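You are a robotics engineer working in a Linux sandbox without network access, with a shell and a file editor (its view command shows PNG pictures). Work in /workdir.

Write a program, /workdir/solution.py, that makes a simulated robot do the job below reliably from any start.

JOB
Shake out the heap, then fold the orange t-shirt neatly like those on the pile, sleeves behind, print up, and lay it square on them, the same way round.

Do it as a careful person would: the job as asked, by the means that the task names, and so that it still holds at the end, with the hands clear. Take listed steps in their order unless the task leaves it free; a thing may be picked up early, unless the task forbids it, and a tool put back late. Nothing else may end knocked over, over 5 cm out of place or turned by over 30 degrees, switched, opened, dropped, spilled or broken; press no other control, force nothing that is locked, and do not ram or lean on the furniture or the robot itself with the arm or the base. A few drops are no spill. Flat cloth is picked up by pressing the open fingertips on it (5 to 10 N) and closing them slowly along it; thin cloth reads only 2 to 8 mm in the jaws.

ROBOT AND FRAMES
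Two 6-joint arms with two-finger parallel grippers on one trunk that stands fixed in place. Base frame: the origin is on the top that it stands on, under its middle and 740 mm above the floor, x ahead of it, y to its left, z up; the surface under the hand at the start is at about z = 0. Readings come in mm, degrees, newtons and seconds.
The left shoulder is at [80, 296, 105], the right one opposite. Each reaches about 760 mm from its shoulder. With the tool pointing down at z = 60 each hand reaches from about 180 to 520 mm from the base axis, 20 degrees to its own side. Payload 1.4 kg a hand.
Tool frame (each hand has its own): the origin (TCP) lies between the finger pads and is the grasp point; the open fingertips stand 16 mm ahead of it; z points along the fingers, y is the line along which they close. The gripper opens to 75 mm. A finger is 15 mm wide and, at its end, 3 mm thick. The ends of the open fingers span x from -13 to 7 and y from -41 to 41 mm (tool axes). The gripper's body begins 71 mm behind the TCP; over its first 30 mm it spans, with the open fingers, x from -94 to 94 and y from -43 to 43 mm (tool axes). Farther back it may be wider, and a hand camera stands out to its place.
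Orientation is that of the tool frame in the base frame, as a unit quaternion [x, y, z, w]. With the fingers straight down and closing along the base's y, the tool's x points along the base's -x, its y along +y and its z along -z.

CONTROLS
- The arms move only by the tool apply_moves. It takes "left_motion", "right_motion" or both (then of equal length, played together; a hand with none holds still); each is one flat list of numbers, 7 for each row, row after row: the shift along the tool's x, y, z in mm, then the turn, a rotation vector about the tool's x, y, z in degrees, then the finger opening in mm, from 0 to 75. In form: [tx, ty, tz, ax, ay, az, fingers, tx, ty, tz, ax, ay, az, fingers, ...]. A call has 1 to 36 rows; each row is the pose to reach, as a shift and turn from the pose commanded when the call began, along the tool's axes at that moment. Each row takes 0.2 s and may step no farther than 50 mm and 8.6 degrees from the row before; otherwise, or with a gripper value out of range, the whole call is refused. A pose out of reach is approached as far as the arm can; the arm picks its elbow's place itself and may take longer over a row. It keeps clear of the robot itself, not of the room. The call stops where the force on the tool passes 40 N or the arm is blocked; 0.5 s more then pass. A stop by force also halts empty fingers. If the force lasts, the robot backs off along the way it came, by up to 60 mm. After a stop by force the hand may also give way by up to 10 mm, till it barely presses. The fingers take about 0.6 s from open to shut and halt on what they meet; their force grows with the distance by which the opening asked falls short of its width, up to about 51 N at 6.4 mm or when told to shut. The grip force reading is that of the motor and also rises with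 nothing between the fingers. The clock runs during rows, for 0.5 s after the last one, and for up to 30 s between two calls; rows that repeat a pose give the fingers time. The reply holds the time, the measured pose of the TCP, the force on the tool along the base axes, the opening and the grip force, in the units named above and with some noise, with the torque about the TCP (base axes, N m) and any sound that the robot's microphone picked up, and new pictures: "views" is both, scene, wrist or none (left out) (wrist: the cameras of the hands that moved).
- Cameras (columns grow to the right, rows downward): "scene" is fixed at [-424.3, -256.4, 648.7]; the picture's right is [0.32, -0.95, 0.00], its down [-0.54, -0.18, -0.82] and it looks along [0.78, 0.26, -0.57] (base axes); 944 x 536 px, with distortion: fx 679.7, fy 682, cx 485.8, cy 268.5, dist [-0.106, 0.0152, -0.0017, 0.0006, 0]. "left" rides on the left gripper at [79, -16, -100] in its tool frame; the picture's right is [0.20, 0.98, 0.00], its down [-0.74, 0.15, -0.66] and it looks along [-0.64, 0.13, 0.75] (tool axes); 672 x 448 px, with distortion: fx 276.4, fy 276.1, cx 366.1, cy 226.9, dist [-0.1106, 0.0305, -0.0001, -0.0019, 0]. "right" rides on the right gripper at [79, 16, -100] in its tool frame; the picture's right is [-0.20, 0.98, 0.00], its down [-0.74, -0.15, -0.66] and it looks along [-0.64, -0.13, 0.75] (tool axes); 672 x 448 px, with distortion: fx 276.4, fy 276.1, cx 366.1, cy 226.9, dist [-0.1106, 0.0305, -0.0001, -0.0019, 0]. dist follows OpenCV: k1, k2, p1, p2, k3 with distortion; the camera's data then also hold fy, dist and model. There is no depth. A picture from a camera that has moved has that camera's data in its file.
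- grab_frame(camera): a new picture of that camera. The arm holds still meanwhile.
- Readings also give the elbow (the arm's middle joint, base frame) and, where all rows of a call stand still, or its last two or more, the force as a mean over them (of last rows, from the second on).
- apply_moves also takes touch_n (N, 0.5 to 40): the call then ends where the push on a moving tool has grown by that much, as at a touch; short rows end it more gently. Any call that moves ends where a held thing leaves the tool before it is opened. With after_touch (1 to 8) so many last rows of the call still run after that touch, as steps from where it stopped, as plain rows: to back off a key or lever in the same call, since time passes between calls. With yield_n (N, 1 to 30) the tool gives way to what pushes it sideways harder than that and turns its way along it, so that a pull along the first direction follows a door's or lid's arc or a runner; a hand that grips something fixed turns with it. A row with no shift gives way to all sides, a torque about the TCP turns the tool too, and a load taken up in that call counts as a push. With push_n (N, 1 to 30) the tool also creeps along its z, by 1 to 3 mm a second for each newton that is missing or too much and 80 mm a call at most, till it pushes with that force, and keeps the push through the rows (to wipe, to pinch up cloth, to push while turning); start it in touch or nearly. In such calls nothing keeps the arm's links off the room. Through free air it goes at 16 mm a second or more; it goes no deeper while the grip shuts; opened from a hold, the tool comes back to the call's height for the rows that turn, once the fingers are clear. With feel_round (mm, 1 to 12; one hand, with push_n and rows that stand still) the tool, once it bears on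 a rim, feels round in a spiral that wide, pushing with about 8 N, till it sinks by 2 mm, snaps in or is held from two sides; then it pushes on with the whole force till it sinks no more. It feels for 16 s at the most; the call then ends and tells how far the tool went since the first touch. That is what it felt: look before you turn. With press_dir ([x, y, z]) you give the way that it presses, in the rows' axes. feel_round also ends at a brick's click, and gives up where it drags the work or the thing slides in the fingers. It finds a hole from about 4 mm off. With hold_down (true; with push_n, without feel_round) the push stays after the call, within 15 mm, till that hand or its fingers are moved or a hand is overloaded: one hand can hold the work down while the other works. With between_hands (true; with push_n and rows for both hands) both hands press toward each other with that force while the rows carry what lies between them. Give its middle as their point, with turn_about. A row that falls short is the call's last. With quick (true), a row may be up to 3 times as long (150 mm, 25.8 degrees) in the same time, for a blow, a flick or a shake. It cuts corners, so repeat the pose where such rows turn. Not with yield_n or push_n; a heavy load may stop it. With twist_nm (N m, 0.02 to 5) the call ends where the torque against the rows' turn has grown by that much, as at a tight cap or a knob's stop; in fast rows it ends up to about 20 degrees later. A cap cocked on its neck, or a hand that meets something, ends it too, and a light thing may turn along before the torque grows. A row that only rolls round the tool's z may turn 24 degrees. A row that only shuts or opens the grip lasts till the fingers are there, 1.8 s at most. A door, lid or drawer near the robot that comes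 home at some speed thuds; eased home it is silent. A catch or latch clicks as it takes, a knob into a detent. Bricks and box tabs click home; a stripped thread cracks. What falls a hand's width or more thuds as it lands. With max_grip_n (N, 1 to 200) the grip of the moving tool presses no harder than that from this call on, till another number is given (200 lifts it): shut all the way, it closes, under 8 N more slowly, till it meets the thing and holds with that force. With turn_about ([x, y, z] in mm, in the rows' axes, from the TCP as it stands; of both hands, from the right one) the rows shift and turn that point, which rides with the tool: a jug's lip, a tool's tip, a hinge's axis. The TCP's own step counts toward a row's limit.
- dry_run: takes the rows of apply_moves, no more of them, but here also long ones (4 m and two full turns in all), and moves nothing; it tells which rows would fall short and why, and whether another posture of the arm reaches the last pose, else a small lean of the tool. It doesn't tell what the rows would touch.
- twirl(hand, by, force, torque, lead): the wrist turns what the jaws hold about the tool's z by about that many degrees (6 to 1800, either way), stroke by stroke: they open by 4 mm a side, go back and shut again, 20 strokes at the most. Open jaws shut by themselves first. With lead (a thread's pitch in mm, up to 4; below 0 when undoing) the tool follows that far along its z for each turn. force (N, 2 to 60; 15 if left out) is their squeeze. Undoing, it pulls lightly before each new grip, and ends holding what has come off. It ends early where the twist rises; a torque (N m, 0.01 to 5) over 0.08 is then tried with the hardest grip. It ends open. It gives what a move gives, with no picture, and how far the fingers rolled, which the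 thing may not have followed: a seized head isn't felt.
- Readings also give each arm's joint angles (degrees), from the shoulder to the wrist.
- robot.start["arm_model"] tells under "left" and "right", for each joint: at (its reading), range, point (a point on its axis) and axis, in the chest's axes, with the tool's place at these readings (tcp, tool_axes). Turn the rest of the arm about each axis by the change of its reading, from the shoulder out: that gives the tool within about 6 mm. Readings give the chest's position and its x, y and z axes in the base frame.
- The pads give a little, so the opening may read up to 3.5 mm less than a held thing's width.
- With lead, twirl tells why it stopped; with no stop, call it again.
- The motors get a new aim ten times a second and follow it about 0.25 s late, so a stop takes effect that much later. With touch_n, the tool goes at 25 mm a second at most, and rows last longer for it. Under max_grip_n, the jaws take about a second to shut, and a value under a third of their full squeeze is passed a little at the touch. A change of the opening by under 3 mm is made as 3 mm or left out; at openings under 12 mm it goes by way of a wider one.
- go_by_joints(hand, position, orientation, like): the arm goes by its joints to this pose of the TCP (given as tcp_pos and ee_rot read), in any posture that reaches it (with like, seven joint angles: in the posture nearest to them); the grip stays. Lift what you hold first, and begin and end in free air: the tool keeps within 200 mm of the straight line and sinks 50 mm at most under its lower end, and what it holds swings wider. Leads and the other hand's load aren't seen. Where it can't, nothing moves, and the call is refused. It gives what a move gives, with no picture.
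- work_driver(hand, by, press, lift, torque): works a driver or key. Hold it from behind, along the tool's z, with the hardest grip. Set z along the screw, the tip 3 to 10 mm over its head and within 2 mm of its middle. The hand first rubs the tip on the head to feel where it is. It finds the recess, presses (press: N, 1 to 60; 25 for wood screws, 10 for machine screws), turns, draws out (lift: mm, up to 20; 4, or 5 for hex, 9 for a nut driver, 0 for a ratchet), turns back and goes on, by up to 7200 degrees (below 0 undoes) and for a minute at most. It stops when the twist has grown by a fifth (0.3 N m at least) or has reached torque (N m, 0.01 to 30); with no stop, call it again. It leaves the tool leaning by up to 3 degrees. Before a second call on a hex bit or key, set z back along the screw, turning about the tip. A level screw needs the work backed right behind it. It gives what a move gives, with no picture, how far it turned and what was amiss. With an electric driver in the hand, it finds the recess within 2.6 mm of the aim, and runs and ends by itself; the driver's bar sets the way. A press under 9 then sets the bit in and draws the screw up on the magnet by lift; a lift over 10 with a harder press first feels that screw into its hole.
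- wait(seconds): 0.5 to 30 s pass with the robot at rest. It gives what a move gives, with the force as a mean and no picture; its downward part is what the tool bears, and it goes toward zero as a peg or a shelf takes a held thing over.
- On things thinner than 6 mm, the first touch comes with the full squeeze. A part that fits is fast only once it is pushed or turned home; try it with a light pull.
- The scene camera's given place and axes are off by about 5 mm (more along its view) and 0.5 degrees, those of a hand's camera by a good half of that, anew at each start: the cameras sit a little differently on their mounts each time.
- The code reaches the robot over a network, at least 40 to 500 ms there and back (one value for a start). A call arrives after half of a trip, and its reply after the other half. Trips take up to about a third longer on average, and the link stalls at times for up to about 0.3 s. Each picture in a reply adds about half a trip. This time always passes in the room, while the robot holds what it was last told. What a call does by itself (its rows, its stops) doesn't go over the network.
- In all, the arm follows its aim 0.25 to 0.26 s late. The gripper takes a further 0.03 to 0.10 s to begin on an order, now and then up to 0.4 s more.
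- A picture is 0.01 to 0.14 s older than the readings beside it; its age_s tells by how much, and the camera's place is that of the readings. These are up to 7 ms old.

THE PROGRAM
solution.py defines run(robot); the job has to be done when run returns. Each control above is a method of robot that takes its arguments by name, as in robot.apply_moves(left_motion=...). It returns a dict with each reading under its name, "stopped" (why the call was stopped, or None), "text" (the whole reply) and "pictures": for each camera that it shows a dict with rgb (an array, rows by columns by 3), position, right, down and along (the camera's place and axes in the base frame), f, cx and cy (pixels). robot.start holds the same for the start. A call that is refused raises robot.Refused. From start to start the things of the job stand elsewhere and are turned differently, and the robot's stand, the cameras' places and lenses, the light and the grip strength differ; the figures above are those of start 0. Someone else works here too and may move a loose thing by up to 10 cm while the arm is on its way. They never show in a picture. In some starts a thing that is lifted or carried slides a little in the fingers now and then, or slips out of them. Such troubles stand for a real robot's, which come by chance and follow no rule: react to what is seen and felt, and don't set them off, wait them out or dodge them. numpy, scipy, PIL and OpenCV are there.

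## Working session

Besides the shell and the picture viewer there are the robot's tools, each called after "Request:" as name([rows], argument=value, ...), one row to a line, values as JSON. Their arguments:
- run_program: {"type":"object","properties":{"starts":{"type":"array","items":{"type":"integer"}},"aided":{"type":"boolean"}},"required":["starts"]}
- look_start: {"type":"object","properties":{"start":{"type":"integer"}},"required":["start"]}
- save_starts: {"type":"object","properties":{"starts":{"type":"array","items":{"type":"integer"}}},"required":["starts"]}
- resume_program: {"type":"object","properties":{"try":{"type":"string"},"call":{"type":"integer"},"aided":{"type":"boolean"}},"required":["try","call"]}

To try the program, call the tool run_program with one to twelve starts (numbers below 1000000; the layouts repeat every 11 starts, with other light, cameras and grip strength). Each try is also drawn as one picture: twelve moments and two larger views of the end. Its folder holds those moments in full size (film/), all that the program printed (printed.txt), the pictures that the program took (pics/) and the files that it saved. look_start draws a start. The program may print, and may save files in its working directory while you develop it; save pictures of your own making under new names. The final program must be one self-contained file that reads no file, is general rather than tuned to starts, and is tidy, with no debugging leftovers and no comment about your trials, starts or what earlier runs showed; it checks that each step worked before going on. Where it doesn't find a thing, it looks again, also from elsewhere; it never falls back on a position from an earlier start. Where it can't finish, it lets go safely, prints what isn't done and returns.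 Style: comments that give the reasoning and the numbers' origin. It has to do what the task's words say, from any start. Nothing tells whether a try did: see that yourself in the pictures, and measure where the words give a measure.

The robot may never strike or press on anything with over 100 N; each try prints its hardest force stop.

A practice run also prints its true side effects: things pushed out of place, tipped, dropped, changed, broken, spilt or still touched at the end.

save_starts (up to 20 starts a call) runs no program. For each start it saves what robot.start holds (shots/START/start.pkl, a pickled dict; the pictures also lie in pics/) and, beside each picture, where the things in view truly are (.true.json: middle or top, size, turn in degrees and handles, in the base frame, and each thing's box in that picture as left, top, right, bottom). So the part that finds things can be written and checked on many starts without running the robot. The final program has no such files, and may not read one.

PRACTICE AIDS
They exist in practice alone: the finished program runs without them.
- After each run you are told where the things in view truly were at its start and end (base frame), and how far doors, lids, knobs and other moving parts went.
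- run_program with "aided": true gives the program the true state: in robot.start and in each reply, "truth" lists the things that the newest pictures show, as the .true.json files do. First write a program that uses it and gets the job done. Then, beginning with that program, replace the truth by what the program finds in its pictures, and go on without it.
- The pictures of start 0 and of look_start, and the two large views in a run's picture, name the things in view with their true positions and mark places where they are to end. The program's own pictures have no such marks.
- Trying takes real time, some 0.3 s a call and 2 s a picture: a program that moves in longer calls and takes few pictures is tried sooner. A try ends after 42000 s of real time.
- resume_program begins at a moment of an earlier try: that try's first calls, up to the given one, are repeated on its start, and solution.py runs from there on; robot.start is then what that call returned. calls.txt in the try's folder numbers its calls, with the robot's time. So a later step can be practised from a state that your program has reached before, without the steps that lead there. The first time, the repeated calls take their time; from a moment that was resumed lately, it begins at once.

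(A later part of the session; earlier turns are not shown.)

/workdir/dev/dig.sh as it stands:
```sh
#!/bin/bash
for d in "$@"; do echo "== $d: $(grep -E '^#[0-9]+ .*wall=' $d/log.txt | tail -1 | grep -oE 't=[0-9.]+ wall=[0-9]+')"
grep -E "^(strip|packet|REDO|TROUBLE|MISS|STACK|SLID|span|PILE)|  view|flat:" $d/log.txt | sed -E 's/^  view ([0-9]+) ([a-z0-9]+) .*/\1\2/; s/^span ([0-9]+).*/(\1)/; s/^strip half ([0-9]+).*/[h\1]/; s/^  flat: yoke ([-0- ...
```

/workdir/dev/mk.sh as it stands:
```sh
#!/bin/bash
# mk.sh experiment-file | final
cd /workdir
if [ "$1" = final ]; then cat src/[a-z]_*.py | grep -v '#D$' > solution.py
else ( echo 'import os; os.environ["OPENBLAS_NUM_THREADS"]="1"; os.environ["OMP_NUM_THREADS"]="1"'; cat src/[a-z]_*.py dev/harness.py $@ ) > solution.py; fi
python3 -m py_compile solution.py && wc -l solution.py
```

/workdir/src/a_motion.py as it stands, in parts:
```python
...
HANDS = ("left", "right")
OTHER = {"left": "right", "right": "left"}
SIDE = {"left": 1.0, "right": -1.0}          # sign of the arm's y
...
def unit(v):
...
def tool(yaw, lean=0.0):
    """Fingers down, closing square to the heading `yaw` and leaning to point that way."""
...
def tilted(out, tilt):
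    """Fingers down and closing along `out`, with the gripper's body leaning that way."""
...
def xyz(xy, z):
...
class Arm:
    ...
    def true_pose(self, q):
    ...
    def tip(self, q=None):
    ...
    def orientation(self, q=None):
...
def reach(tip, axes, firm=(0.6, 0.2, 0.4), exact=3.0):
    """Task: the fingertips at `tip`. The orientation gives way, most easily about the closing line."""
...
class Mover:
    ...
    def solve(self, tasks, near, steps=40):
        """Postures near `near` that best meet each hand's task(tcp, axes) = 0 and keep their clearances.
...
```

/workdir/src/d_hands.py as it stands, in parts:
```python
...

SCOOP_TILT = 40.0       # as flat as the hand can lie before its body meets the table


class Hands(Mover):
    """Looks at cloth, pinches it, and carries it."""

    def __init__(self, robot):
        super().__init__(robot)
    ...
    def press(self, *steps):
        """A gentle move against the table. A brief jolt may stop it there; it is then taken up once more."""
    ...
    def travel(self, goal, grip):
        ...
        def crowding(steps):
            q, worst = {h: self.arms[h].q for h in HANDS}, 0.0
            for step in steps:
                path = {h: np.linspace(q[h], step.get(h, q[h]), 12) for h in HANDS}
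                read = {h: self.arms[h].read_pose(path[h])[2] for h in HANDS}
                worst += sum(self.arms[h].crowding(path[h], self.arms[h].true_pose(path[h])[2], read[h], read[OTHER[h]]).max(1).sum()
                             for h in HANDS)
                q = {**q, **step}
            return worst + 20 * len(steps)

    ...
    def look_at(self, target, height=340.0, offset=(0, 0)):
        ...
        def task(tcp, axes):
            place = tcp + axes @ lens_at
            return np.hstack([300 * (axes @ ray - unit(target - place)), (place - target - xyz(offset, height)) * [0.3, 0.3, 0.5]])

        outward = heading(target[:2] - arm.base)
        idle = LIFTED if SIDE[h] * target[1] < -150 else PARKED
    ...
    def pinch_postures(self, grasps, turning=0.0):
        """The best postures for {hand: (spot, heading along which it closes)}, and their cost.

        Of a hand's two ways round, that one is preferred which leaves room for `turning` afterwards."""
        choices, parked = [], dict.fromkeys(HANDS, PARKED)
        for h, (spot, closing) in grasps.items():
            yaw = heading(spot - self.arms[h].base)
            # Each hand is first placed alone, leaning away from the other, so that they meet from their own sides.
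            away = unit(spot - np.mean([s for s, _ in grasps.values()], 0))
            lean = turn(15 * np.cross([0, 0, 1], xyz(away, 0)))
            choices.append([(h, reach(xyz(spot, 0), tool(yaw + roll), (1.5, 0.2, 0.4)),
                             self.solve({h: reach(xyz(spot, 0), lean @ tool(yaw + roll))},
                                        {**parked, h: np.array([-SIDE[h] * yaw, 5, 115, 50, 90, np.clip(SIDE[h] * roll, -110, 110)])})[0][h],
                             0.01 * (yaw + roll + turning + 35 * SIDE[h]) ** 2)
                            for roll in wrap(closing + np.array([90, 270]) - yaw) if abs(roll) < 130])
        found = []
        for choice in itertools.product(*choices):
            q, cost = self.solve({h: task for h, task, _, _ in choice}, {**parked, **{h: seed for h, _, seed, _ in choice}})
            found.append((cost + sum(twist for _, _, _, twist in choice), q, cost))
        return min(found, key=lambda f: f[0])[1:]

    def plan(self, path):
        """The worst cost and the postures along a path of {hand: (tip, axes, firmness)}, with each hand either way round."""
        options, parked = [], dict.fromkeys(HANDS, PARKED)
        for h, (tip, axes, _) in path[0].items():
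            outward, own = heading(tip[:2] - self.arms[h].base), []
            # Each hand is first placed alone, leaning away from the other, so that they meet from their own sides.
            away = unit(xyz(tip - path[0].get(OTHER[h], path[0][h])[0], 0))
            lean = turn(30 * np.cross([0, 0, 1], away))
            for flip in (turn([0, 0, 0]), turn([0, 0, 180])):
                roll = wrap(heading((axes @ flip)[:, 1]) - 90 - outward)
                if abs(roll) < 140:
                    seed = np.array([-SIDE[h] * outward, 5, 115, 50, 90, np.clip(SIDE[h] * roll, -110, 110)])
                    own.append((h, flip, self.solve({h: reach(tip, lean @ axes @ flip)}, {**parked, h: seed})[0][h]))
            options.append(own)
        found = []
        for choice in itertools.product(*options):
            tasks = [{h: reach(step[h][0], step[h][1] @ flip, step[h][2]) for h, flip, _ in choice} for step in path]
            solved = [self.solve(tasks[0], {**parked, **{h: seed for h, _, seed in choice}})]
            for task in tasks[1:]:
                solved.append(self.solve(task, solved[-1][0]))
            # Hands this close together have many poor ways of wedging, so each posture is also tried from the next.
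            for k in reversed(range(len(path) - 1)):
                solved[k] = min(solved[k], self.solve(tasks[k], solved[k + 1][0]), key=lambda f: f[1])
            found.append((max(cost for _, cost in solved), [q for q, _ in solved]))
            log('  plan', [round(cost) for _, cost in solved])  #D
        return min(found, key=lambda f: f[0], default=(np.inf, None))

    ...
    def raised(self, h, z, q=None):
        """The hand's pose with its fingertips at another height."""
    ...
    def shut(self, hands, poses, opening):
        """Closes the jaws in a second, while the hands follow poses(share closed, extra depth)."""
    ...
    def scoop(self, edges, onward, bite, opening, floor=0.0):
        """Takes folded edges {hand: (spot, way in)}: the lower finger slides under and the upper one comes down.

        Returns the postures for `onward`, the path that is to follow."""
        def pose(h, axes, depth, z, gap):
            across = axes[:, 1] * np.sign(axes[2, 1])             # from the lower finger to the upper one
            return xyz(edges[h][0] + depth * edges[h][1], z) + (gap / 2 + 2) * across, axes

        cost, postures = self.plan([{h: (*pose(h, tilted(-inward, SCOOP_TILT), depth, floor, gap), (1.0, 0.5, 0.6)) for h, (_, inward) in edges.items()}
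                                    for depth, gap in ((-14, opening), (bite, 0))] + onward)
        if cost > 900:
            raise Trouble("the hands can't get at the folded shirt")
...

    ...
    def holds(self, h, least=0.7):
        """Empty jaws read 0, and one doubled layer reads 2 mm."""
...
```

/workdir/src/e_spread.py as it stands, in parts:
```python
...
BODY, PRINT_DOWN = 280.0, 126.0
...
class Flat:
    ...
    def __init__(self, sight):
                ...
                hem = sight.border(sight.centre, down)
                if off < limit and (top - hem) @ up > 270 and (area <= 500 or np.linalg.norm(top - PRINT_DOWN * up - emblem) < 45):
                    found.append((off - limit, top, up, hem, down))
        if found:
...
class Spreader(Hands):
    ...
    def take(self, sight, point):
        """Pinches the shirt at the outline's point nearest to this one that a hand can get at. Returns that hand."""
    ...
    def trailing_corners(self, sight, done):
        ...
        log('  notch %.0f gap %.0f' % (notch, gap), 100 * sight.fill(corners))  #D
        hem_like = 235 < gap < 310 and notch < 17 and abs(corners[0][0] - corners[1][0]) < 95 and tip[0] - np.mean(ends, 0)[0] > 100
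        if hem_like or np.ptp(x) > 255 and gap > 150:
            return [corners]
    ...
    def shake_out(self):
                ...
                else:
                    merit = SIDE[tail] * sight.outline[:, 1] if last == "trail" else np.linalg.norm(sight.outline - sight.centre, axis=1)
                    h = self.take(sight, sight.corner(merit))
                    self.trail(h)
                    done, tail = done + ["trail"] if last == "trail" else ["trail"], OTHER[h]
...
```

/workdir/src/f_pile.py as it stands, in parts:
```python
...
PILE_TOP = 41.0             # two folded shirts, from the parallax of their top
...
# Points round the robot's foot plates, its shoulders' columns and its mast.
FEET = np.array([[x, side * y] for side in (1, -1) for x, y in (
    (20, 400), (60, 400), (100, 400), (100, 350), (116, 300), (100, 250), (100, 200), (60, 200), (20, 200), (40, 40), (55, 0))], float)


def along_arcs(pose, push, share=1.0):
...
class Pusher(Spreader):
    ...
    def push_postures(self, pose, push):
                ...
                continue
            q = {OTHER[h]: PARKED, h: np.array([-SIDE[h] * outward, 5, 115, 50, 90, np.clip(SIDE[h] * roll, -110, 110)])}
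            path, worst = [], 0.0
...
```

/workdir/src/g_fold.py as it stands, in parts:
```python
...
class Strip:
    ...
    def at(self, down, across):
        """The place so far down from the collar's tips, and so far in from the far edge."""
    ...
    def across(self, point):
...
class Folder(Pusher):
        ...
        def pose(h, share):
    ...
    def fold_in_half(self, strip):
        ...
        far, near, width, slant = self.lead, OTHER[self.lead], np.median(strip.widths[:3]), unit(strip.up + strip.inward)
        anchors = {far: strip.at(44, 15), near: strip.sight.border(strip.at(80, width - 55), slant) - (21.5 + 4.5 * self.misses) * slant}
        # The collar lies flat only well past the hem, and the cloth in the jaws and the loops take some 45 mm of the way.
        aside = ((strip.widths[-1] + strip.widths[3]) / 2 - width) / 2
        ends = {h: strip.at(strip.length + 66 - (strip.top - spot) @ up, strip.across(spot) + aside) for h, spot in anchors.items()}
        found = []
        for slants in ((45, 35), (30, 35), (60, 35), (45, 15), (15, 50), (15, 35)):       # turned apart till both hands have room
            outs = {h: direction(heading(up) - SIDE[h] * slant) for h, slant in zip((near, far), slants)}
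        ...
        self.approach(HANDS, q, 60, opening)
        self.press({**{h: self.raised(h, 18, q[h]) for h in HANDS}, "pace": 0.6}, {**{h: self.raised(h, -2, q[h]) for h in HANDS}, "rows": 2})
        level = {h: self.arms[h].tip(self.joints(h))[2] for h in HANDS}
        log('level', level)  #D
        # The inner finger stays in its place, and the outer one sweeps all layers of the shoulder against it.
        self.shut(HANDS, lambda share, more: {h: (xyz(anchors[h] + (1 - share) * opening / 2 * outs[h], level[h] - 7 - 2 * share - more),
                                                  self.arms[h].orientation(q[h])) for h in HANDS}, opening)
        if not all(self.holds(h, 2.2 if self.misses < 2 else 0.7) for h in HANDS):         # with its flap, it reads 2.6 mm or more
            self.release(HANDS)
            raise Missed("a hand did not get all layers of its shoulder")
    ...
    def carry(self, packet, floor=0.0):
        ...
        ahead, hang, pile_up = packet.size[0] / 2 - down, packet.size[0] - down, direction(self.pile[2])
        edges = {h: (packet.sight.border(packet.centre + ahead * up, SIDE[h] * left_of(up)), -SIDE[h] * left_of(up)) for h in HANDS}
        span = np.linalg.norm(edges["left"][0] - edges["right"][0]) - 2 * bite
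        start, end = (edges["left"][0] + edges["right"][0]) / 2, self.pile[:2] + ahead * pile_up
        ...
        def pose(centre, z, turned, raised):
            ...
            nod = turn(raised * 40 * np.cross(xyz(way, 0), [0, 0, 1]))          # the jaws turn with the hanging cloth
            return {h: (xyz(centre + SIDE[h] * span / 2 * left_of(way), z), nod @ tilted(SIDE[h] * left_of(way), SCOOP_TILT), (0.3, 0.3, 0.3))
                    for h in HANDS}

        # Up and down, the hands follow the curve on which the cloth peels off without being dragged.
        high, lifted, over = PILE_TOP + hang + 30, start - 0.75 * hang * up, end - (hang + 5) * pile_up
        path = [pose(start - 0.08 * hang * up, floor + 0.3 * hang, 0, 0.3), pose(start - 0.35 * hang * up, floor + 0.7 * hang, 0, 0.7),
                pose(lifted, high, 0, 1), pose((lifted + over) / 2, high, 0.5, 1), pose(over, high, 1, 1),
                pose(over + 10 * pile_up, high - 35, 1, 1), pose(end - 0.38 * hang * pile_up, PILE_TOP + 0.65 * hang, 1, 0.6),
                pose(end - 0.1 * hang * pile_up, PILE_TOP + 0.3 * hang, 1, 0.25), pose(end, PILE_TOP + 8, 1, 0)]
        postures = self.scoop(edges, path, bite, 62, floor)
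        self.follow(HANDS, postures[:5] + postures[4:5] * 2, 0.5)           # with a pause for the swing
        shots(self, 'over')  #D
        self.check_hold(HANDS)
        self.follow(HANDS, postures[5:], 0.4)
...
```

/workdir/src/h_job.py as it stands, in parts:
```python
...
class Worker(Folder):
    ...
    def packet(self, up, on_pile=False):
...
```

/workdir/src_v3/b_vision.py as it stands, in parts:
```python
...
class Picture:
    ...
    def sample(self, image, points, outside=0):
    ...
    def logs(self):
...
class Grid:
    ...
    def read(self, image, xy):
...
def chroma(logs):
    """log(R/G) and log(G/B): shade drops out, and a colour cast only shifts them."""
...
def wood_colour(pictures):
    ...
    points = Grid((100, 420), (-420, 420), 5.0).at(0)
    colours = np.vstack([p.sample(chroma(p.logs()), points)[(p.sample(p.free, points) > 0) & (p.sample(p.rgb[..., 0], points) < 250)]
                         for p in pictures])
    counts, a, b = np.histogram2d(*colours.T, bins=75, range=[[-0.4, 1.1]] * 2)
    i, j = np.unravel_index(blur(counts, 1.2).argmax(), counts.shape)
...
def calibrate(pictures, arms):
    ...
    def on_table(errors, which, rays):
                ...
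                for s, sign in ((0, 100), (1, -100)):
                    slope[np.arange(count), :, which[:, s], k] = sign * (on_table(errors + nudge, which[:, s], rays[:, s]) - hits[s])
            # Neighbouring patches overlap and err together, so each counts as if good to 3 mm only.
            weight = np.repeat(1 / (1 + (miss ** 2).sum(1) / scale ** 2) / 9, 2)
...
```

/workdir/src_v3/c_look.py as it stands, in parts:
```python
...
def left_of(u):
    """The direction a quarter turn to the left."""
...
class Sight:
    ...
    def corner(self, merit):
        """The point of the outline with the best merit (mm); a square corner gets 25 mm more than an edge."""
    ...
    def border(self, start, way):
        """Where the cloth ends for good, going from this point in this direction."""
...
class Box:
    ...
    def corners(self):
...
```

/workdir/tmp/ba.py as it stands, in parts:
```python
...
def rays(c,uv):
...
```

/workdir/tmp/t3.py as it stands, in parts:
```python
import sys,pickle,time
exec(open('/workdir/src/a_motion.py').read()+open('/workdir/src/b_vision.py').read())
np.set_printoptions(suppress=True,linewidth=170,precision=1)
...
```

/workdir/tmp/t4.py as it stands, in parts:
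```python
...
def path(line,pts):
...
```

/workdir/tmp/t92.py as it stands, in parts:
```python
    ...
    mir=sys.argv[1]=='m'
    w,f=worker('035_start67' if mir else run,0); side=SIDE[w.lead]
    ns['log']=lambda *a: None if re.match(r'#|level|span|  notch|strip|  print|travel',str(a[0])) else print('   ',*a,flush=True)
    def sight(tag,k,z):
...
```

```bash
cd /workdir; python3 - <<'EOF'
def sub(f,a,b):
    s=open('src/'+f).read(); assert s.count(a)==1,(f,a,s.count(a)); open('src/'+f,'w').write(s.replace(a,b))
sub('b_vision.py','''    colours = np.vstack([p.sample(chroma(p.logs()), points)[(p.sample(p.free, points) > 0) & (p.sample(p.rgb[..., 0], points) < 250)]
                         for p in pictures])
''','''    usable = [(p.sample(p.free, points) > 0) & (p.sample(p.rgb[..., 0], points) < 250) for p in pictures]
    colours = np.vstack([p.sample(chroma(p.logs()), points)[use] for p, use in zip(pictures, usable)])
''')
sub('b_vision.py','''                    slope[np.arange(count), :, which[:, s], k] = sign * (on_table(errors + nudge, which[:, s], rays[:, s]) - hits[s])
''','''                    moved = on_table(errors + nudge, which[:, s], rays[:, s]) - hits[s]
                    slope[np.arange(count), :, which[:, s], k] = sign * moved
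''')
sub('d_hands.py','''                worst += sum(self.arms[h].crowding(path[h], self.arms[h].true_pose(path[h])[2], read[h], read[OTHER[h]]).max(1).sum()
                             for h in HANDS)
''','''                worst += sum(arm.crowding(path[h], arm.true_pose(path[h])[2], read[h], read[OTHER[h]]).max(1).sum()
                             for h, arm in self.arms.items())
''')
sub('d_hands.py','''            return np.hstack([300 * (axes @ ray - unit(target - place)), (place - target - xyz(offset, height)) * [0.3, 0.3, 0.5]])
''','''            return np.hstack([300 * (axes @ ray - unit(target - place)),
                              (place - target - xyz(offset, height)) * [0.3, 0.3, 0.5]])
''')
sub('d_hands.py','''SCOOP_TILT = 40.0       # as flat as the hand can lie before its body meets the table
''','''SCOOP_TILT = 40.0       # as flat as the hand can lie before its body meets the table


def low_posture(h, outward, roll):
    """A first guess at the joints that put the hand on the table in this direction from its base, rolled so far."""
    return np.array([-SIDE[h] * outward, 5, 115, 50, 90, np.clip(SIDE[h] * roll, -110, 110)])
''')
sub('d_hands.py','''                             self.solve({h: reach(xyz(spot, 0), lean @ tool(yaw + roll))},
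                                        {**parked, h: np.array([-SIDE[h] * yaw, 5, 115, 50, 90, np.clip(SIDE[h] * roll, -110, 110)])})[0][h],
''','''                             self.postures({h: (xyz(spot, 0), lean @ tool(yaw + roll))},
                                           {**parked, h: low_posture(h, yaw, roll)})[h],
''')
sub('d_hands.py','''                    seed = np.array([-SIDE[h] * outward, 5, 115, 50, 90, np.clip(SIDE[h] * roll, -110, 110)])
                    own.append((h, flip, self.solve({h: reach(tip, lean @ axes @ flip)}, {**parked, h: seed})[0][h]))
''','''                    seed = {**parked, h: low_posture(h, outward, roll)}
                    own.append((h, flip, self.postures({h: (tip, lean @ axes @ flip)}, seed)[h]))
''')
sub('f_pile.py','''h: np.array([-SIDE[h] * outward, 5, 115, 50, 90, np.clip(SIDE[h] * roll, -110, 110)])}''','''h: low_posture(h, outward, roll)}''')
sub('d_hands.py','''        cost, postures = self.plan([{h: (*pose(h, tilted(-inward, SCOOP_TILT), depth, floor, gap), (1.0, 0.5, 0.6)) for h, (_, inward) in edges.items()}
                                    for depth, gap in ((-14, opening), (bite, 0))] + onward)
''','''        taking = [{h: (*pose(h, tilted(-edges[h][1], SCOOP_TILT), depth, floor, gap), (1.0, 0.5, 0.6)) for h in edges}
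                  for depth, gap in ((-14, opening), (bite, 0))]
        cost, postures = self.plan(taking + onward)
''')
sub('e_spread.py','''                if off < limit and (top - hem) @ up > 270 and (area <= 500 or np.linalg.norm(top - PRINT_DOWN * up - emblem) < 45):
''','''                print_fits = area <= 500 or np.linalg.norm(top - PRINT_DOWN * up - emblem) < 45
                if off < limit and (top - hem) @ up > 270 and print_fits:
''')
sub('e_spread.py','''        hem_like = 235 < gap < 310 and notch < 17 and abs(corners[0][0] - corners[1][0]) < 95 and tip[0] - np.mean(ends, 0)[0] > 100
''','''        both_trail = abs(corners[0][0] - corners[1][0]) < 95 and tip[0] - np.mean(ends, 0)[0] > 100
        hem_like = 235 < gap < 310 and notch < 17 and both_trail
''')
sub('e_spread.py','''                    merit = SIDE[tail] * sight.outline[:, 1] if last == "trail" else np.linalg.norm(sight.outline - sight.centre, axis=1)
                    h = self.take(sight, sight.corner(merit))
''','''                    out = sight.outline - sight.centre
                    merit = SIDE[tail] * out[:, 1] if last == "trail" else np.linalg.norm(out, axis=1)
                    h = self.take(sight, sight.corner(merit))
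''')
sub('f_pile.py','''FEET = np.array([[x, side * y] for side in (1, -1) for x, y in (
    (20, 400), (60, 400), (100, 400), (100, 350), (116, 300), (100, 250), (100, 200), (60, 200), (20, 200), (40, 40), (55, 0))], float)
''','''FEET = np.array([[x, side * y] for side in (1, -1) for x, y in (
    (20, 400), (60, 400), (100, 400), (100, 350), (116, 300), (100, 250), (100, 200), (60, 200), (20, 200),
    (40, 40), (55, 0))], float)
''')
sub('g_fold.py','''        anchors = {far: strip.at(44, 15), near: strip.sight.border(strip.at(80, width - 55), slant) - (21.5 + 4.5 * self.misses) * slant}
''','''        shoulder = strip.sight.border(strip.at(80, width - 55), slant)
        anchors = {far: strip.at(44, 15), near: shoulder - (21.5 + 4.5 * self.misses) * slant}
''')
sub('g_fold.py','''        ends = {h: strip.at(strip.length + 66 - (strip.top - spot) @ up, strip.across(spot) + aside) for h, spot in anchors.items()}
''','''        ends = {h: strip.at(strip.length + 66 - (strip.top - spot) @ up, strip.across(spot) + aside)
                for h, spot in anchors.items()}
''')
sub('g_fold.py','''        self.press({**{h: self.raised(h, 18, q[h]) for h in HANDS}, "pace": 0.6}, {**{h: self.raised(h, -2, q[h]) for h in HANDS}, "rows": 2})
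''','''        self.press({**{h: self.raised(h, 18, q[h]) for h in HANDS}, "pace": 0.6},
                   {**{h: self.raised(h, -2, q[h]) for h in HANDS}, "rows": 2})
''')
sub('g_fold.py','''        # The inner finger stays in its place, and the outer one sweeps all layers of the shoulder against it.
        self.shut(HANDS, lambda share, more: {h: (xyz(anchors[h] + (1 - share) * opening / 2 * outs[h], level[h] - 7 - 2 * share - more),
                                                  self.arms[h].orientation(q[h])) for h in HANDS}, opening)
        if not all(self.holds(h, 2.2 if self.misses < 2 else 0.7) for h in HANDS):         # with its flap, it reads 2.6 mm or more
''','''
        def sweep(share, more):
            """The inner finger stays in its place, and the outer one sweeps all layers of the shoulder against it."""
            return {h: (xyz(anchors[h] + (1 - share) * opening / 2 * outs[h], level[h] - 7 - 2 * share - more),
                        self.arms[h].orientation(q[h])) for h in HANDS}

        self.shut(HANDS, sweep, opening)
        least = 2.2 if self.misses < 2 else 0.7         # with its flap, a shoulder reads 2.6 mm or more
        if not all(self.holds(h, least) for h in HANDS):
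''')
sub('g_fold.py','''        edges = {h: (packet.sight.border(packet.centre + ahead * up, SIDE[h] * left_of(up)), -SIDE[h] * left_of(up)) for h in HANDS}
''','''        outs = {h: SIDE[h] * left_of(up) for h in HANDS}
        edges = {h: (packet.sight.border(packet.centre + ahead * up, out), -out) for h, out in outs.items()}
''')
sub('g_fold.py','''            return {h: (xyz(centre + SIDE[h] * span / 2 * left_of(way), z), nod @ tilted(SIDE[h] * left_of(way), SCOOP_TILT), (0.3, 0.3, 0.3))
                    for h in HANDS}
''','''            return {h: (xyz(centre + span / 2 * out, z), nod @ tilted(out, SCOOP_TILT), (0.3, 0.3, 0.3))
                    for h, out in zip(HANDS, (left_of(way), -left_of(way)))}
''')
sub('g_fold.py','''        path = [pose(start - 0.08 * hang * up, floor + 0.3 * hang, 0, 0.3), pose(start - 0.35 * hang * up, floor + 0.7 * hang, 0, 0.7),
                pose(lifted, high, 0, 1), pose((lifted + over) / 2, high, 0.5, 1), pose(over, high, 1, 1),
                pose(over + 10 * pile_up, high - 35, 1, 1), pose(end - 0.38 * hang * pile_up, PILE_TOP + 0.65 * hang, 1, 0.6),
                pose(end - 0.1 * hang * pile_up, PILE_TOP + 0.3 * hang, 1, 0.25), pose(end, PILE_TOP + 8, 1, 0)]
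''','''        path = [pose(start - 0.08 * hang * up, floor + 0.3 * hang, 0, 0.3),
                pose(start - 0.35 * hang * up, floor + 0.7 * hang, 0, 0.7),
                pose(lifted, high, 0, 1), pose((lifted + over) / 2, high, 0.5, 1), pose(over, high, 1, 1),
                pose(over + 10 * pile_up, high - 35, 1, 1),
                pose(end - 0.38 * hang * pile_up, PILE_TOP + 0.65 * hang, 1, 0.6),
                pose(end - 0.1 * hang * pile_up, PILE_TOP + 0.3 * hang, 1, 0.25),
                pose(end, PILE_TOP + 8, 1, 0)]
''')
EOF
dev/mk.sh dev/e25.py; cd tmp; (python3 t92.py n 035_start60 035_start71 > a.txt 2>&1 &  (python3 t92.py m 035_start64 > b.txt 2>&1; python3 t80.py 035_start70 > c.txt 2>&1; python3 t87.py | tail -1); wait); for f in a.txt b.txt c.txt; do grep -v "crowd " $f | paste -sd' ' | sed 's/035_start/\n/g' | tr -s ' ' | cut -c1-260; done
```

```text
2009 solution.py
[ 90. 325.   0.] 12.727816343307495

60 side9? -1 flat: yoke -0.8 print 3580 up True length 290 cost 30.834063936200106 
60 fold1 -1 cost 0.05978041958210143 sleeve tip 285.1581770517482 width 166.0 
60 half -1 plan [126, 114, 115, 112, 116, 131, 975] half (45, 35) 975 plan [133, 119, 109, 112, 115, 119, 163] half (30, 35) 163 
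60 packet 0 course 35.78744192871082 plan [1, 1, 0, 0, 0, 0, 0, 0] plan [0, 0, 0, 0, 0, 0, 0, 30] 
60 packet 2 plan [41, 30, 0, 34, 165, 46, 41, 38, 0, 0, 0] plan [125, 121, 47, 35, 3, 0, 42, 41, 2, 1, 1] 
71 side9? -1 flat: yoke -1.0 print 3388 up True length 296 cost 32.324993712149784 
71 fold1 -1 cost 7.364519237690982 sleeve tip 307.0577090021491 width 166.0 
71 half -1 plan [137, 116, 112, 119, 114, 122, 669] half (45, 35) 669 plan [143, 121, 111, 109, 113, 99, 379] half (30, 35) 379 plan [130, 128, 124, 109, 105, 117, 190] half (60, 35) 190 
71 packet 0 course 42.040148117899065 plan [0, 0, 0, 0, 0, 0, 0, 1] plan [0, 0, 0, 0, 0, 0, 0, 6] 
71 packet 2 plan [90, 67, 3, 63, 242, 86, 50, 36, 0, 0, 1] plan [396, 293, 69, 7, 88, 0, 52, 37, 2, 1, 1]

64 side9? -1 flat: yoke -1.8 print 3704 up True length 385 cost 4.9386860285059766e-08 
64 fold1 -1 cost 1.4967591533261406 sleeve tip 281.01553520169307 width 166.0 
64 half -1 plan [88, 108, 108, 99, 105, 179, 683] half (45, 35) 683 plan [89, 96, 97, 96, 95, 186, 841] half (30, 35) 841 plan [86, 127, 118, 99, 98, 188, 594] half (60, 35) 594 plan [117, 140, 139, 127, 129, 172, 238] half (45, 15) 238 plan [136, 96, 85, 79, 
64 packet 0 course -45.33903075283628 plan [6, 5, 0, 0, 0, 0, 0, 0] plan [46, 41, 0, 0, 0, 0, 0, 1] 
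64 packet 2 plan [490, 352, 48, 11, 3, 0, 46, 59, 15, 11, 8] plan [104, 79, 26, 138, 389, 25, 34, 43, 0, 0, 0]
5_start70/v02_take.jpg after None hem 4.5 area 30388 -> take [[111.0, -157.0]] 5_start70/v03_take.jpg after trail hem 6.8 area 43768 -> take [[289.0, 131.0]] start70/v04_spread.jpg after trail hem 7.1 area 49168 -> spread [[262.0, 219.0], [228.0, -180.0]] star
```

```bash
cd /workdir; printf 'LIMIT, HARD = 12000, 16500\ndef experiment(spy): real_run(spy)\n' > dev/e26.py; dev/mk.sh dev/e26.py; rm -rf src_v4; cp -r src src_v4; df -h /workdir | tail -1
```

```text
2009 solution.py
/dev/vda        252G  6.5G   75G   8% /
```

Request:
run_program(starts=[72,73,74,75,76,77,78,79,80,81,82,89])

```text
start 72: the program ran to its end; ended at 671 s after 270 calls; force stops 0; side effects: none; picture: runs/036_start72/film.png
truly, at the start (base frame, mm): small orange t-shirt middle [172.0, -86.0, 22.0], its own corners (two of the hem, then the upper outer ends) [[186.0, 2.0, 2.0], [104.0, -41.0, 10.0], [71.0, -118.0, 15.0], [278.0, -89.0, 1.0]], the middle of its top edge [95.0, -163.0, 7.0], 24% lying open; folded blue t-shirt middle [151.0, -509.0, 30.0], turned -91.0 degrees; folded grey t-shirt middle [157.0, -516.0, 10.0], turned -93.0 degrees
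truly, at the end (base frame, mm): small orange t-shirt middle [155.0, -495.0, 56.0], its own corners (two of the hem, then the upper outer ends) [[228.0, -466.0, 56.0], [203.0, -531.0, 46.0], [183.0, -438.0, 65.0], [150.0, -480.0, 52.0]], the middle of its top edge [249.0, -487.0, 42.0], 26% lying open; folded blue t-shirt middle [157.0, -508.0, 30.0], turned -93.0 degrees; folded grey t-shirt middle [159.0, -512.0, 10.0], turned -94.0 degrees
Starting afresh: one of the hem's corners is not where it should be

start 73: the program ran to its end; ended at 912 s after 394 calls; force stops 0; side effects: rag pile was pushed out of place; picture: runs/036_start73/film.png
truly, at the start (base frame, mm): small orange t-shirt middle [169.0, -89.0, 22.0], its own corners (two of the hem, then the upper outer ends) [[148.0, -3.0, 2.0], [89.0, -74.0, 10.0], [88.0, -158.0, 15.0], [268.0, -51.0, 1.0]], the middle of its top edge [127.0, -190.0, 7.0], 24% lying open; folded blue t-shirt middle [131.0, -514.0, 30.0], turned -84.0 degrees; folded grey t-shirt middle [138.0, -518.0, 10.0], turned -87.0 degrees
truly, at the end (base frame, mm): small orange t-shirt middle [214.0, 165.0, 22.0], its own corners (two of the hem, then the upper outer ends) [[164.0, 21.0, 9.0], [191.0, -8.0, 2.0], [242.0, 117.0, 11.0], [184.0, 218.0, 1.0]], the middle of its top edge [211.0, 237.0, 27.0], 27% lying open; folded blue t-shirt middle [288.0, -399.0, 30.0], turned -93.0 degrees; folded grey t-shirt middle [286.0, -403.0, 10.0], turned -94.0 degrees
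Starting afresh: the folded shirt is not square, or not as large as those on the pile
SystemError: wall limit

start 74: the program ran to its end; ended at 807 s after 317 calls; force stops 0; side effects: none; picture: runs/036_start74/film.png
truly, at the start (base frame, mm): small orange t-shirt middle [168.0, -93.0, 22.0], its own corners (two of the hem, then the upper outer ends) [[121.0, -17.0, 2.0], [88.0, -103.0, 10.0], [112.0, -183.0, 15.0], [251.0, -26.0, 1.0]], the middle of its top edge [159.0, -202.0, 7.0], 24% lying open; folded blue t-shirt middle [184.0, -505.0, 30.0], turned -87.0 degrees; folded grey t-shirt middle [191.0, -511.0, 10.0], turned -89.0 degrees
truly, at the end (base frame, mm): small orange t-shirt middle [273.0, 4.0, 11.0], its own corners (two of the hem, then the upper outer ends) [[299.0, 193.0, 5.0], [204.0, 137.0, 2.0], [186.0, -2.0, 1.0], [313.0, -57.0, 20.0]], the middle of its top edge [315.0, -118.0, 2.0], 63% lying open
SystemError: wall limit

start 75: the program ran to its end; ended at 876 s after 383 calls; force stops 0; side effects: none; picture: runs/036_start75/film.png
truly, at the start (base frame, mm): small orange t-shirt middle [186.0, -106.0, 22.0], its own corners (two of the hem, then the upper outer ends) [[156.0, -189.0, 2.0], [244.0, -162.0, 10.0], [291.0, -94.0, 15.0], [82.0, -82.0, 1.0]], the middle of its top edge [277.0, -45.0, 7.0], 24% lying open; folded blue t-shirt middle [219.0, -471.0, 30.0], turned -95.0 degrees; folded grey t-shirt middle [223.0, -478.0, 10.0], turned -98.0 degrees
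truly, at the end (base frame, mm): small orange t-shirt middle [219.0, 24.0, 10.0], its own corners (two of the hem, then the upper outer ends) [[314.0, -139.0, 2.0], [173.0, -153.0, 8.0], [275.0, 94.0, 39.0], [259.0, 118.0, 4.0]], the middle of its top edge [162.0, 174.0, 5.0], 55% lying open; folded blue t-shirt middle [219.0, -471.0, 30.0], turned -95.0 degrees
Starting afresh: one of the hem's corners is not where it should be
Starting afresh: the folded shirt does not show its collar and print in the middle
SystemError: wall limit

start 76: the program ran to its end; ended at 1129 s after 434 calls; force stops 0; side effects: none; picture: runs/036_start76/film.png
truly, at the start (base frame, mm): small orange t-shirt middle [179.0, -107.0, 22.0], its own corners (two of the hem, then the upper outer ends) [[109.0, -161.0, 2.0], [197.0, -186.0, 10.0], [274.0, -154.0, 15.0], [105.0, -32.0, 1.0]], the middle of its top edge [288.0, -105.0, 7.0], 24% lying open; folded blue t-shirt middle [80.0, -512.0, 30.0], turned -76.0 degrees
truly, at the end (base frame, mm): small orange t-shirt middle [72.0, -499.0, 56.0], its own corners (two of the hem, then the upper outer ends) [[139.0, -474.0, 51.0], [147.0, -518.0, 47.0], [88.0, -445.0, 63.0], [58.0, -499.0, 53.0]], the middle of its top edge [162.0, -479.0, 42.0], 26% lying open; folded blue t-shirt middle [73.0, -504.0, 30.0], turned -84.0 degrees; folded grey t-shirt middle [74.0, -502.0, 10.0], turned -83.0 degrees

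start 77: the program ran to its end; ended at 950 s after 403 calls; force stops 0; side effects: none; picture: runs/036_start77/film.png
truly, at the start (base frame, mm): small orange t-shirt middle [188.0, -86.0, 22.0], its own corners (two of the hem, then the upper outer ends) [[276.0, -80.0, 2.0], [216.0, -10.0, 10.0], [134.0, 6.0, 15.0], [207.0, -190.0, 1.0]], the middle of its top edge [96.0, -26.0, 7.0], 23% lying open; folded blue t-shirt middle [179.0, -508.0, 30.0], turned -112.0 degrees; folded grey t-shirt middle [178.0, -517.0, 10.0], turned -115.0 degrees
truly, at the end (base frame, mm): small orange t-shirt middle [175.0, -521.0, 56.0], its own corners (two of the hem, then the upper outer ends) [[248.0, -537.0, 51.0], [228.0, -568.0, 46.0], [221.0, -485.0, 55.0], [184.0, -532.0, 51.0]], the middle of its top edge [262.0, -556.0, 43.0], 26% lying open; folded blue t-shirt middle [180.0, -513.0, 30.0], turned -115.0 degrees; folded grey t-shirt middle [178.0, -520.0, 10.0], turned -116.0 degrees
Starting afresh: the folded shirt is not square, or not as large as those on the pile

start 78: the program ran to its end; ended at 967 s after 418 calls; force stops 0; side effects: rag pile was pushed out of place; rag pile was pushed out of place; picture: runs/036_start78/film.png
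truly, at the start (base frame, mm): small orange t-shirt middle [191.0, 209.0, 22.0], its own corners (two of the hem, then the upper outer ends) [[268.0, 165.0, 2.0], [258.0, 256.0, 10.0], [198.0, 315.0, 15.0], [150.0, 111.0, 1.0]], the middle of its top edge [148.0, 309.0, 7.0], 24% lying open; folded blue t-shirt middle [228.0, -123.0, 30.0], turned -92.0 degrees; folded grey t-shirt middle [233.0, -130.0, 10.0], turned -94.0 degrees
truly, at the end (base frame, mm): small orange t-shirt middle [238.0, -108.0, 36.0], its own corners (two of the hem, then the upper outer ends) [[284.0, -130.0, 2.0], [218.0, -63.0, 1.0], [229.0, -171.0, 5.0], [276.0, -146.0, 1.0]], the middle of its top edge [246.0, -160.0, 32.0], 16% lying open; folded grey t-shirt middle [278.0, 264.0, 10.0], turned -111.0 degrees; folded blue t-shirt middle [294.0, 403.0, 24.0], turned -94.0 degrees
Starting afresh: a move was cut short: out of reach
Starting afresh: the folded shirt does not lie square on the pile
SystemError: wall limit

start 79: the program ran to its end; ended at 586 s after 246 calls; force stops 1, the hardest at 40 N; side effects: none; picture: runs/036_start79/film.png
truly, at the start (base frame, mm): small orange t-shirt middle [171.0, -87.0, 22.0], its own corners (two of the hem, then the upper outer ends) [[167.0, 1.0, 2.0], [95.0, -57.0, 10.0], [78.0, -138.0, 15.0], [275.0, -70.0, 1.0]], the middle of its top edge [109.0, -178.0, 7.0], 24% lying open; folded blue t-shirt middle [134.0, -521.0, 30.0], turned -76.0 degrees; folded grey t-shirt middle [141.0, -522.0, 10.0], turned -79.0 degrees
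truly, at the end (base frame, mm): small orange t-shirt middle [155.0, -514.0, 54.0], its own corners (two of the hem, then the upper outer ends) [[229.0, -469.0, 51.0], [211.0, -548.0, 47.0], [178.0, -477.0, 56.0], [184.0, -508.0, 45.0]], the middle of its top edge [222.0, -514.0, 76.0], 27% lying open; folded blue t-shirt middle [151.0, -518.0, 30.0], turned -85.0 degrees; folded grey t-shirt middle [151.0, -520.0, 10.0], turned -85.0 degrees

start 80: the program ran to its end; ended at 749 s after 266 calls; force stops 0; side effects: none; picture: runs/036_start80/film.png
truly, at the start (base frame, mm): small orange t-shirt middle [189.0, -86.0, 22.0], its own corners (two of the hem, then the upper outer ends) [[277.0, -90.0, 2.0], [225.0, -14.0, 10.0], [145.0, 11.0, 15.0], [197.0, -192.0, 1.0]], the middle of its top edge [103.0, -18.0, 7.0], 24% lying open; folded blue t-shirt middle [114.0, -507.0, 30.0], turned -99.0 degrees; folded grey t-shirt middle [117.0, -515.0, 10.0], turned -102.0 degrees
truly, at the end (base frame, mm): small orange t-shirt middle [110.0, -519.0, 56.0], its own corners (two of the hem, then the upper outer ends) [[169.0, -527.0, 49.0], [171.0, -556.0, 48.0], [140.0, -462.0, 63.0], [121.0, -528.0, 48.0]], the middle of its top edge [205.0, -536.0, 43.0], 27% lying open; folded blue t-shirt middle [114.0, -520.0, 30.0], turned -103.0 degrees; folded grey t-shirt middle [111.0, -526.0, 10.0], turned -105.0 degrees

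start 81: the program ran to its end; ended at 807 s after 309 calls; force stops 0; side effects: none; picture: runs/036_start81/film.png
truly, at the start (base frame, mm): small orange t-shirt middle [168.0, -92.0, 22.0], its own corners (two of the hem, then the upper outer ends) [[125.0, -14.0, 2.0], [87.0, -98.0, 10.0], [107.0, -179.0, 15.0], [254.0, -30.0, 1.0]], the middle of its top edge [153.0, -201.0, 7.0], 24% lying open; folded blue t-shirt middle [214.0, -496.0, 30.0], turned -69.0 degrees; folded grey t-shirt middle [221.0, -496.0, 10.0], turned -72.0 degrees
truly, at the end (base frame, mm): small orange t-shirt middle [266.0, 28.0, 14.0], its own corners (two of the hem, then the upper outer ends) [[399.0, -66.0, 2.0], [382.0, 83.0, 3.0], [227.0, 137.0, 14.0], [216.0, -34.0, 1.0]], the middle of its top edge [152.0, 15.0, 18.0], 48% lying open
Starting afresh: the shirt does not lie smooth on its front
SystemError: wall limit

start 82: the program ran to its end; ended at 853 s after 351 calls; force stops 0; side effects: none; picture: runs/036_start82/film.png
truly, at the start (base frame, mm): small orange t-shirt middle [169.0, -89.0, 22.0], its own corners (two of the hem, then the upper outer ends) [[147.0, -4.0, 2.0], [89.0, -75.0, 10.0], [89.0, -159.0, 15.0], [268.0, -50.0, 1.0]], the middle of its top edge [128.0, -191.0, 7.0], 24% lying open; folded blue t-shirt middle [220.0, -482.0, 30.0], turned -88.0 degrees; folded grey t-shirt middle [227.0, -488.0, 10.0], turned -90.0 degrees
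truly, at the end (base frame, mm): small orange t-shirt middle [207.0, -487.0, 55.0], its own corners (two of the hem, then the upper outer ends) [[295.0, -465.0, 49.0], [266.0, -511.0, 46.0], [220.0, -424.0, 59.0], [215.0, -494.0, 46.0]], the middle of its top edge [291.0, -479.0, 52.0], 24% lying open; folded blue t-shirt middle [208.0, -485.0, 30.0], turned -87.0 degrees; folded grey t-shirt middle [210.0, -489.0, 10.0], turned -88.0 degrees
Starting afresh: one of the hem's corners is not where it should be

start 89: the program ran to its end; ended at 978 s after 438 calls; force stops 6, the hardest at 50 N; side effects: rag pile was pushed out of place; picture: runs/036_start89/film.png
truly, at the start (base frame, mm): small orange t-shirt middle [191.0, 209.0, 22.0], its own corners (two of the hem, then the upper outer ends) [[268.0, 165.0, 2.0], [258.0, 256.0, 10.0], [198.0, 315.0, 15.0], [150.0, 111.0, 1.0]], the middle of its top edge [148.0, 309.0, 7.0], 24% lying open; folded blue t-shirt middle [228.0, -123.0, 30.0], turned -92.0 degrees; folded grey t-shirt middle [233.0, -130.0, 10.0], turned -94.0 degrees
truly, at the end (base frame, mm): small orange t-shirt middle [263.0, 21.0, 6.0], its own corners (two of the hem, then the upper outer ends) [[181.0, -156.0, 5.0], [370.0, -172.0, 13.0], [301.0, 131.0, 6.0], [171.0, 101.0, 1.0]], the middle of its top edge [266.0, 192.0, 2.0], 77% lying open; folded blue t-shirt middle [292.0, 399.0, 30.0], turned -95.0 degrees; folded grey t-shirt middle [296.0, 396.0, 10.0], turned -95.0 degrees
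Starting afresh: the fingers keep missing the cloth
SystemError: wall limit
```

```bash
cd /workdir/runs; ../dev/dig.sh 036_* | fold -w 250
```

```text
== 036_start72: t=670.5 wall=8264
1pile 2take 3spread (429) 4spread (433) 5hem (245) {-2.3 0 F} 6side128 (245) {-1.2 3532 T} 7side91 (299) [h89] 8strip REDO:one of the hem's corners is not where it should be {-2.1 0 F} 9side128 (322) {-0.9 3828 T} 10side91 (328) [h86] 11strip 12fold1
 [h88] 13strip 14half P 15packet P 16packet 17pile 18pile 19pile SLID P 20packet P 21packet STACK load [ 1.8 13.5  3. ] edges [ -4.1 -12.    6.8  10.7] None [-4.  -7.7] 22pile 23pile 24pile 25pile SLID P 26packet 
== 036_start73: t=912.3 wall=12203
1pile 2take 3take 4spread (407) 5spread (430) 6spread (297) {-0.9 0 F} 7spread (307) 8spread (170) 9spread (177) 10take 11spread (395) {-2.3 0 F} 12side128 (226) {-1.2 0 F} 13side128 (329) {-2.0 0 F} 14side128 (324) {-0.6 3940 T} 15side92 (343) [h84]
 16strip 17fold1 [h90] 18strip 19half P 20packet P 21packet 22pile 23pile 24pile SLID P 25packet P 26packet STACK load [ 0. -4.  1.] edges [-2.4 21.6  2.7 15. ] the folded shirt is not square, or not as large as those on the pile [-2.1 29.3] P 27pack
et P 28packet STACK load [-9.6 -0.3  2. ] edges [17.4 19.5  1.9 18.1] the folded shirt is not square, or not as large as those on the pile [11.2 30.6] P 29packet P 30packet STACK load [-10.1   3.9  -1. ] edges [25.2 11.6  3.7 18.4] the folded shirt i
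s not square, or not as large as those on the pile [17.9 28.9] REDO:the folded shirt is not square, or not as large as those on the pile 31take 32pile 33pile SLID 34take 
== 036_start74: t=806.9 wall=12490
1pile 2take 3take 4spread (430) 5spread (298) 6spread (315) 7spread (215) 8spread (193) 9spread MISSED 10spread (233) 11spread (237) {-0.3 3984 T} 12side128 (305) 13take 14spread (431) 15spread (300) {-1.4 4340 T} 16side128 (340) {-0.3 0 F} 17side128
 (305) 18hem (247) {-0.8 0 F} 19side128 (267) 20hem (271) 21spread (203) {-0.7 0 F} 22side128 (239) 
== 036_start75: t=875.8 wall=12724
1pile 2take 3take 4spread (401) 5spread (266) 6spread (314) {-1.1 0 F} 7side128 (287) {-0.3 4264 T} 8side91 (344) [h70] 9strip REDO:one of the hem's corners is not where it should be {-1.9 0 F} 10side128 (340) 11hem (220) {-0.9 0 F} 12side128 (313) 1
3hem (247) 14hem (242) 15spread (349) {-0.7 2316 T} 16side128 (318) {-1.6 0 F} 17side128 (327) {-1.4 4132 T} 18side91 (322) [h88] 19strip 20fold1 [h88] 21strip 22half P 23packet P 24packet REDO:the folded shirt does not show its collar and print in t
he middle 25take 26take 27take 28take 29spread (390) 30spread (291) 31spread (356) 
== 036_start76: t=1128.5 wall=14239
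1pile 2take 3spread (369) 4spread (184) 5spread (301) 6spread (221) 7hem (273) 8spread (225) 9spread (303) 10hem (264) {-0.3 0 F} 11side128 (352) 12take 13take 14spread (430) 15spread (270) 16spread (294) 17spread (180) 18spread (434) 19hem (242) {-2
.1 0 F} 20side128 (313) {-1.9 3924 T} 21side93 (330) [h81] 22strip 23fold1 [h82] 24strip 25half P 26packet P 27packet 28pile 29pile 30pile SLID P 31packet P 32packet STACK load [5.5 1.2 1. ] edges [-9.7 -0.3  6.2 -1.8] None [-6.6 -5.2] 33pile 34pile 
35pile 36pile SLID P 37packet 
== 036_start77: t=950.4 wall=13152
1pile 2take 3take 4spread (374) 5spread MISSED 6spread (247) 7hem (265) 8spread (426) 9hem (268) {-0.5 0 F} 10side128 MISSED {-1.2 0 F} 11side128 (294) {-0.5 3968 T} 12side91 (344) [h89] 13strip 14fold1 [h85] 15strip 16half P 17packet REDO:the folded
 shirt is not square, or not as large as those on the pile 18take 19spread (402) 20spread (112) 21spread (428) 22spread (414) 23hem (264) {-1.4 0 F} 24side128 (328) {-1.8 4072 T} 25side91 (345) [h83] 26strip 27fold1 [h88] 28strip 29half P 30packet P 
31packet 32pile 33pile 34pile SLID P 35packet P 36packet STACK load [ 4.9 -8.6  1. ] edges [-10.7   9.7   5.9  -7.9] None [-10.6   0.7] 37pile 38pile SLID P 39packet 
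== 036_start78: t=966.9 wall=13295
1pile 2take 3pile 4pile 5pile SLID 6take 7take 8spread (425) 9spread (231) 10hem (233) {-0.4 3964 T} 11side91 (341) [h76] 12strip 13fold1 [h74] 14strip 15half REDO:a move was cut short: out of reach 16take 17take 18spread (395) 19spread (355) 20hem (
250) {-0.1 3808 T} 21side91 (339) [h74] 22strip 23fold1 [h76] 24strip 25half P 26packet P 27packet 28pile 29pile SLID P 30packet P 31packet STACK load [  0.1 -20.5  -1. ] edges [ -4.7  17.4   4.4 -22.5] None [-8.7 -7.2] P 32packet P 33packet STACK lo
ad [ -6.4 -22.   -1. ] edges [  2.9  26.7  -1.8 -21. ] None [-7.9  2.8] P 34packet P 35packet STACK load [ -5.  -30.9  -3. ] edges [ -0.1  39.6  -3.7 -28.8] None [-11.9   5.5] REDO:the folded shirt does not lie square on the pile 36take 37pile 38pile
 SLID 
== 036_start79: t=586.1 wall=7255
1pile 2take 3take 4spread (408) 5hem (253) {-2.0 0 F} 6side128 (312) 7hem (240) {-1.2 4172 T} 8side93 (328) [h92] 9strip 10fold1 [h95] 11strip 12half P 13packet P 14packet 15pile 16pile 17pile SLID P 18packet P 19packet STACK load [3.8 4.5 3. ] edges
 [-10.8   1.1  12.1  11.2] None [-9.5  9.5] 20pile 21pile 22pile SLID P 23packet 
== 036_start80: t=748.9 wall=8319
1pile 2take 3take 4spread (405) 5spread (237) 6spread (359) 7hem (252) {-1.1 0 F} 8side128 (318) {-1.8 3808 T} 9side92 (345) [h68] 10strip 11fold1 [h71] 12strip 13half P 14packet P 15packet 16pile 17pile 18pile SLID P 19packet P 20packet STACK load [
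2.  0.9 4. ] edges [-3.1  2.4  3.4 -1.9] None [-2.3 -7.5] 21pile 22pile 23pile 24pile SLID P 25packet 
== 036_start81: t=807.0 wall=12777
1pile 2take 3take 4spread (351) 5spread (340) 6take 7spread (429) 8spread (258) {-0.2 0 F} 9side128 (299) 10hem (191) {-0.5 3728 T} 11side92 (332) [h104] 12strip REDO:the shirt does not lie smooth on its front 13hem (250) 14spread (163) 15spread (225
) 16spread (231) 17hem (215) 18spread (356) 19spread (266) 20spread (328) 21spread (261) 
== 036_start82: t=852.9 wall=9670
1pile 2take 3spread (396) 4hem (270) {-0.1 0 F} 5side128 (317) {-1.6 3968 T} 6side91 (316) [h87] 7strip REDO:one of the hem's corners is not where it should be 8take 9spread (433) 10spread (275) {-0.8 2856 T} 11side128 (248) 12hem MISSED 13hem (257) 
{-1.6 0 F} 14side128 (275) {-2.0 3908 T} 15side91 (322) [h79] 16strip 17fold1 [h79] 18strip 19half MISSED [h86] 20strip 21half P 22packet P 23packet 24pile 25pile 26pile SLID P 27packet P 28packet STACK load [-0.1 -3.   2. ] edges [-7.6  1.7 -4.8  0.
3] None [-14.5  -5.5] 29pile 30pile 31pile SLID P 32packet 
== 036_start89: t=978.5 wall=12747
1pile 2take 3pile 4pile 5pile SLID 6take 7take 8spread (372) 9spread (194) 10spread (266) 11spread (178) 12spread (369) 13spread (431) 14hem (240) {-0.8 4220 T} 15side92 (322) [h71] 16strip 17fold1 [h69] 18strip 19half P 20packet P 21packet 22pile 23
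pile SLID P 24packet MISSED P 25packet MISSED P 26packet MISSED REDO:the fingers keep missing the cloth 27take 28pile 29pile SLID 30take MISSED 31take MISSED 32take 33take 34spread (426) 35hem (255) 36hem (258) {-0.5 0 F} 37side128 (308) 
```

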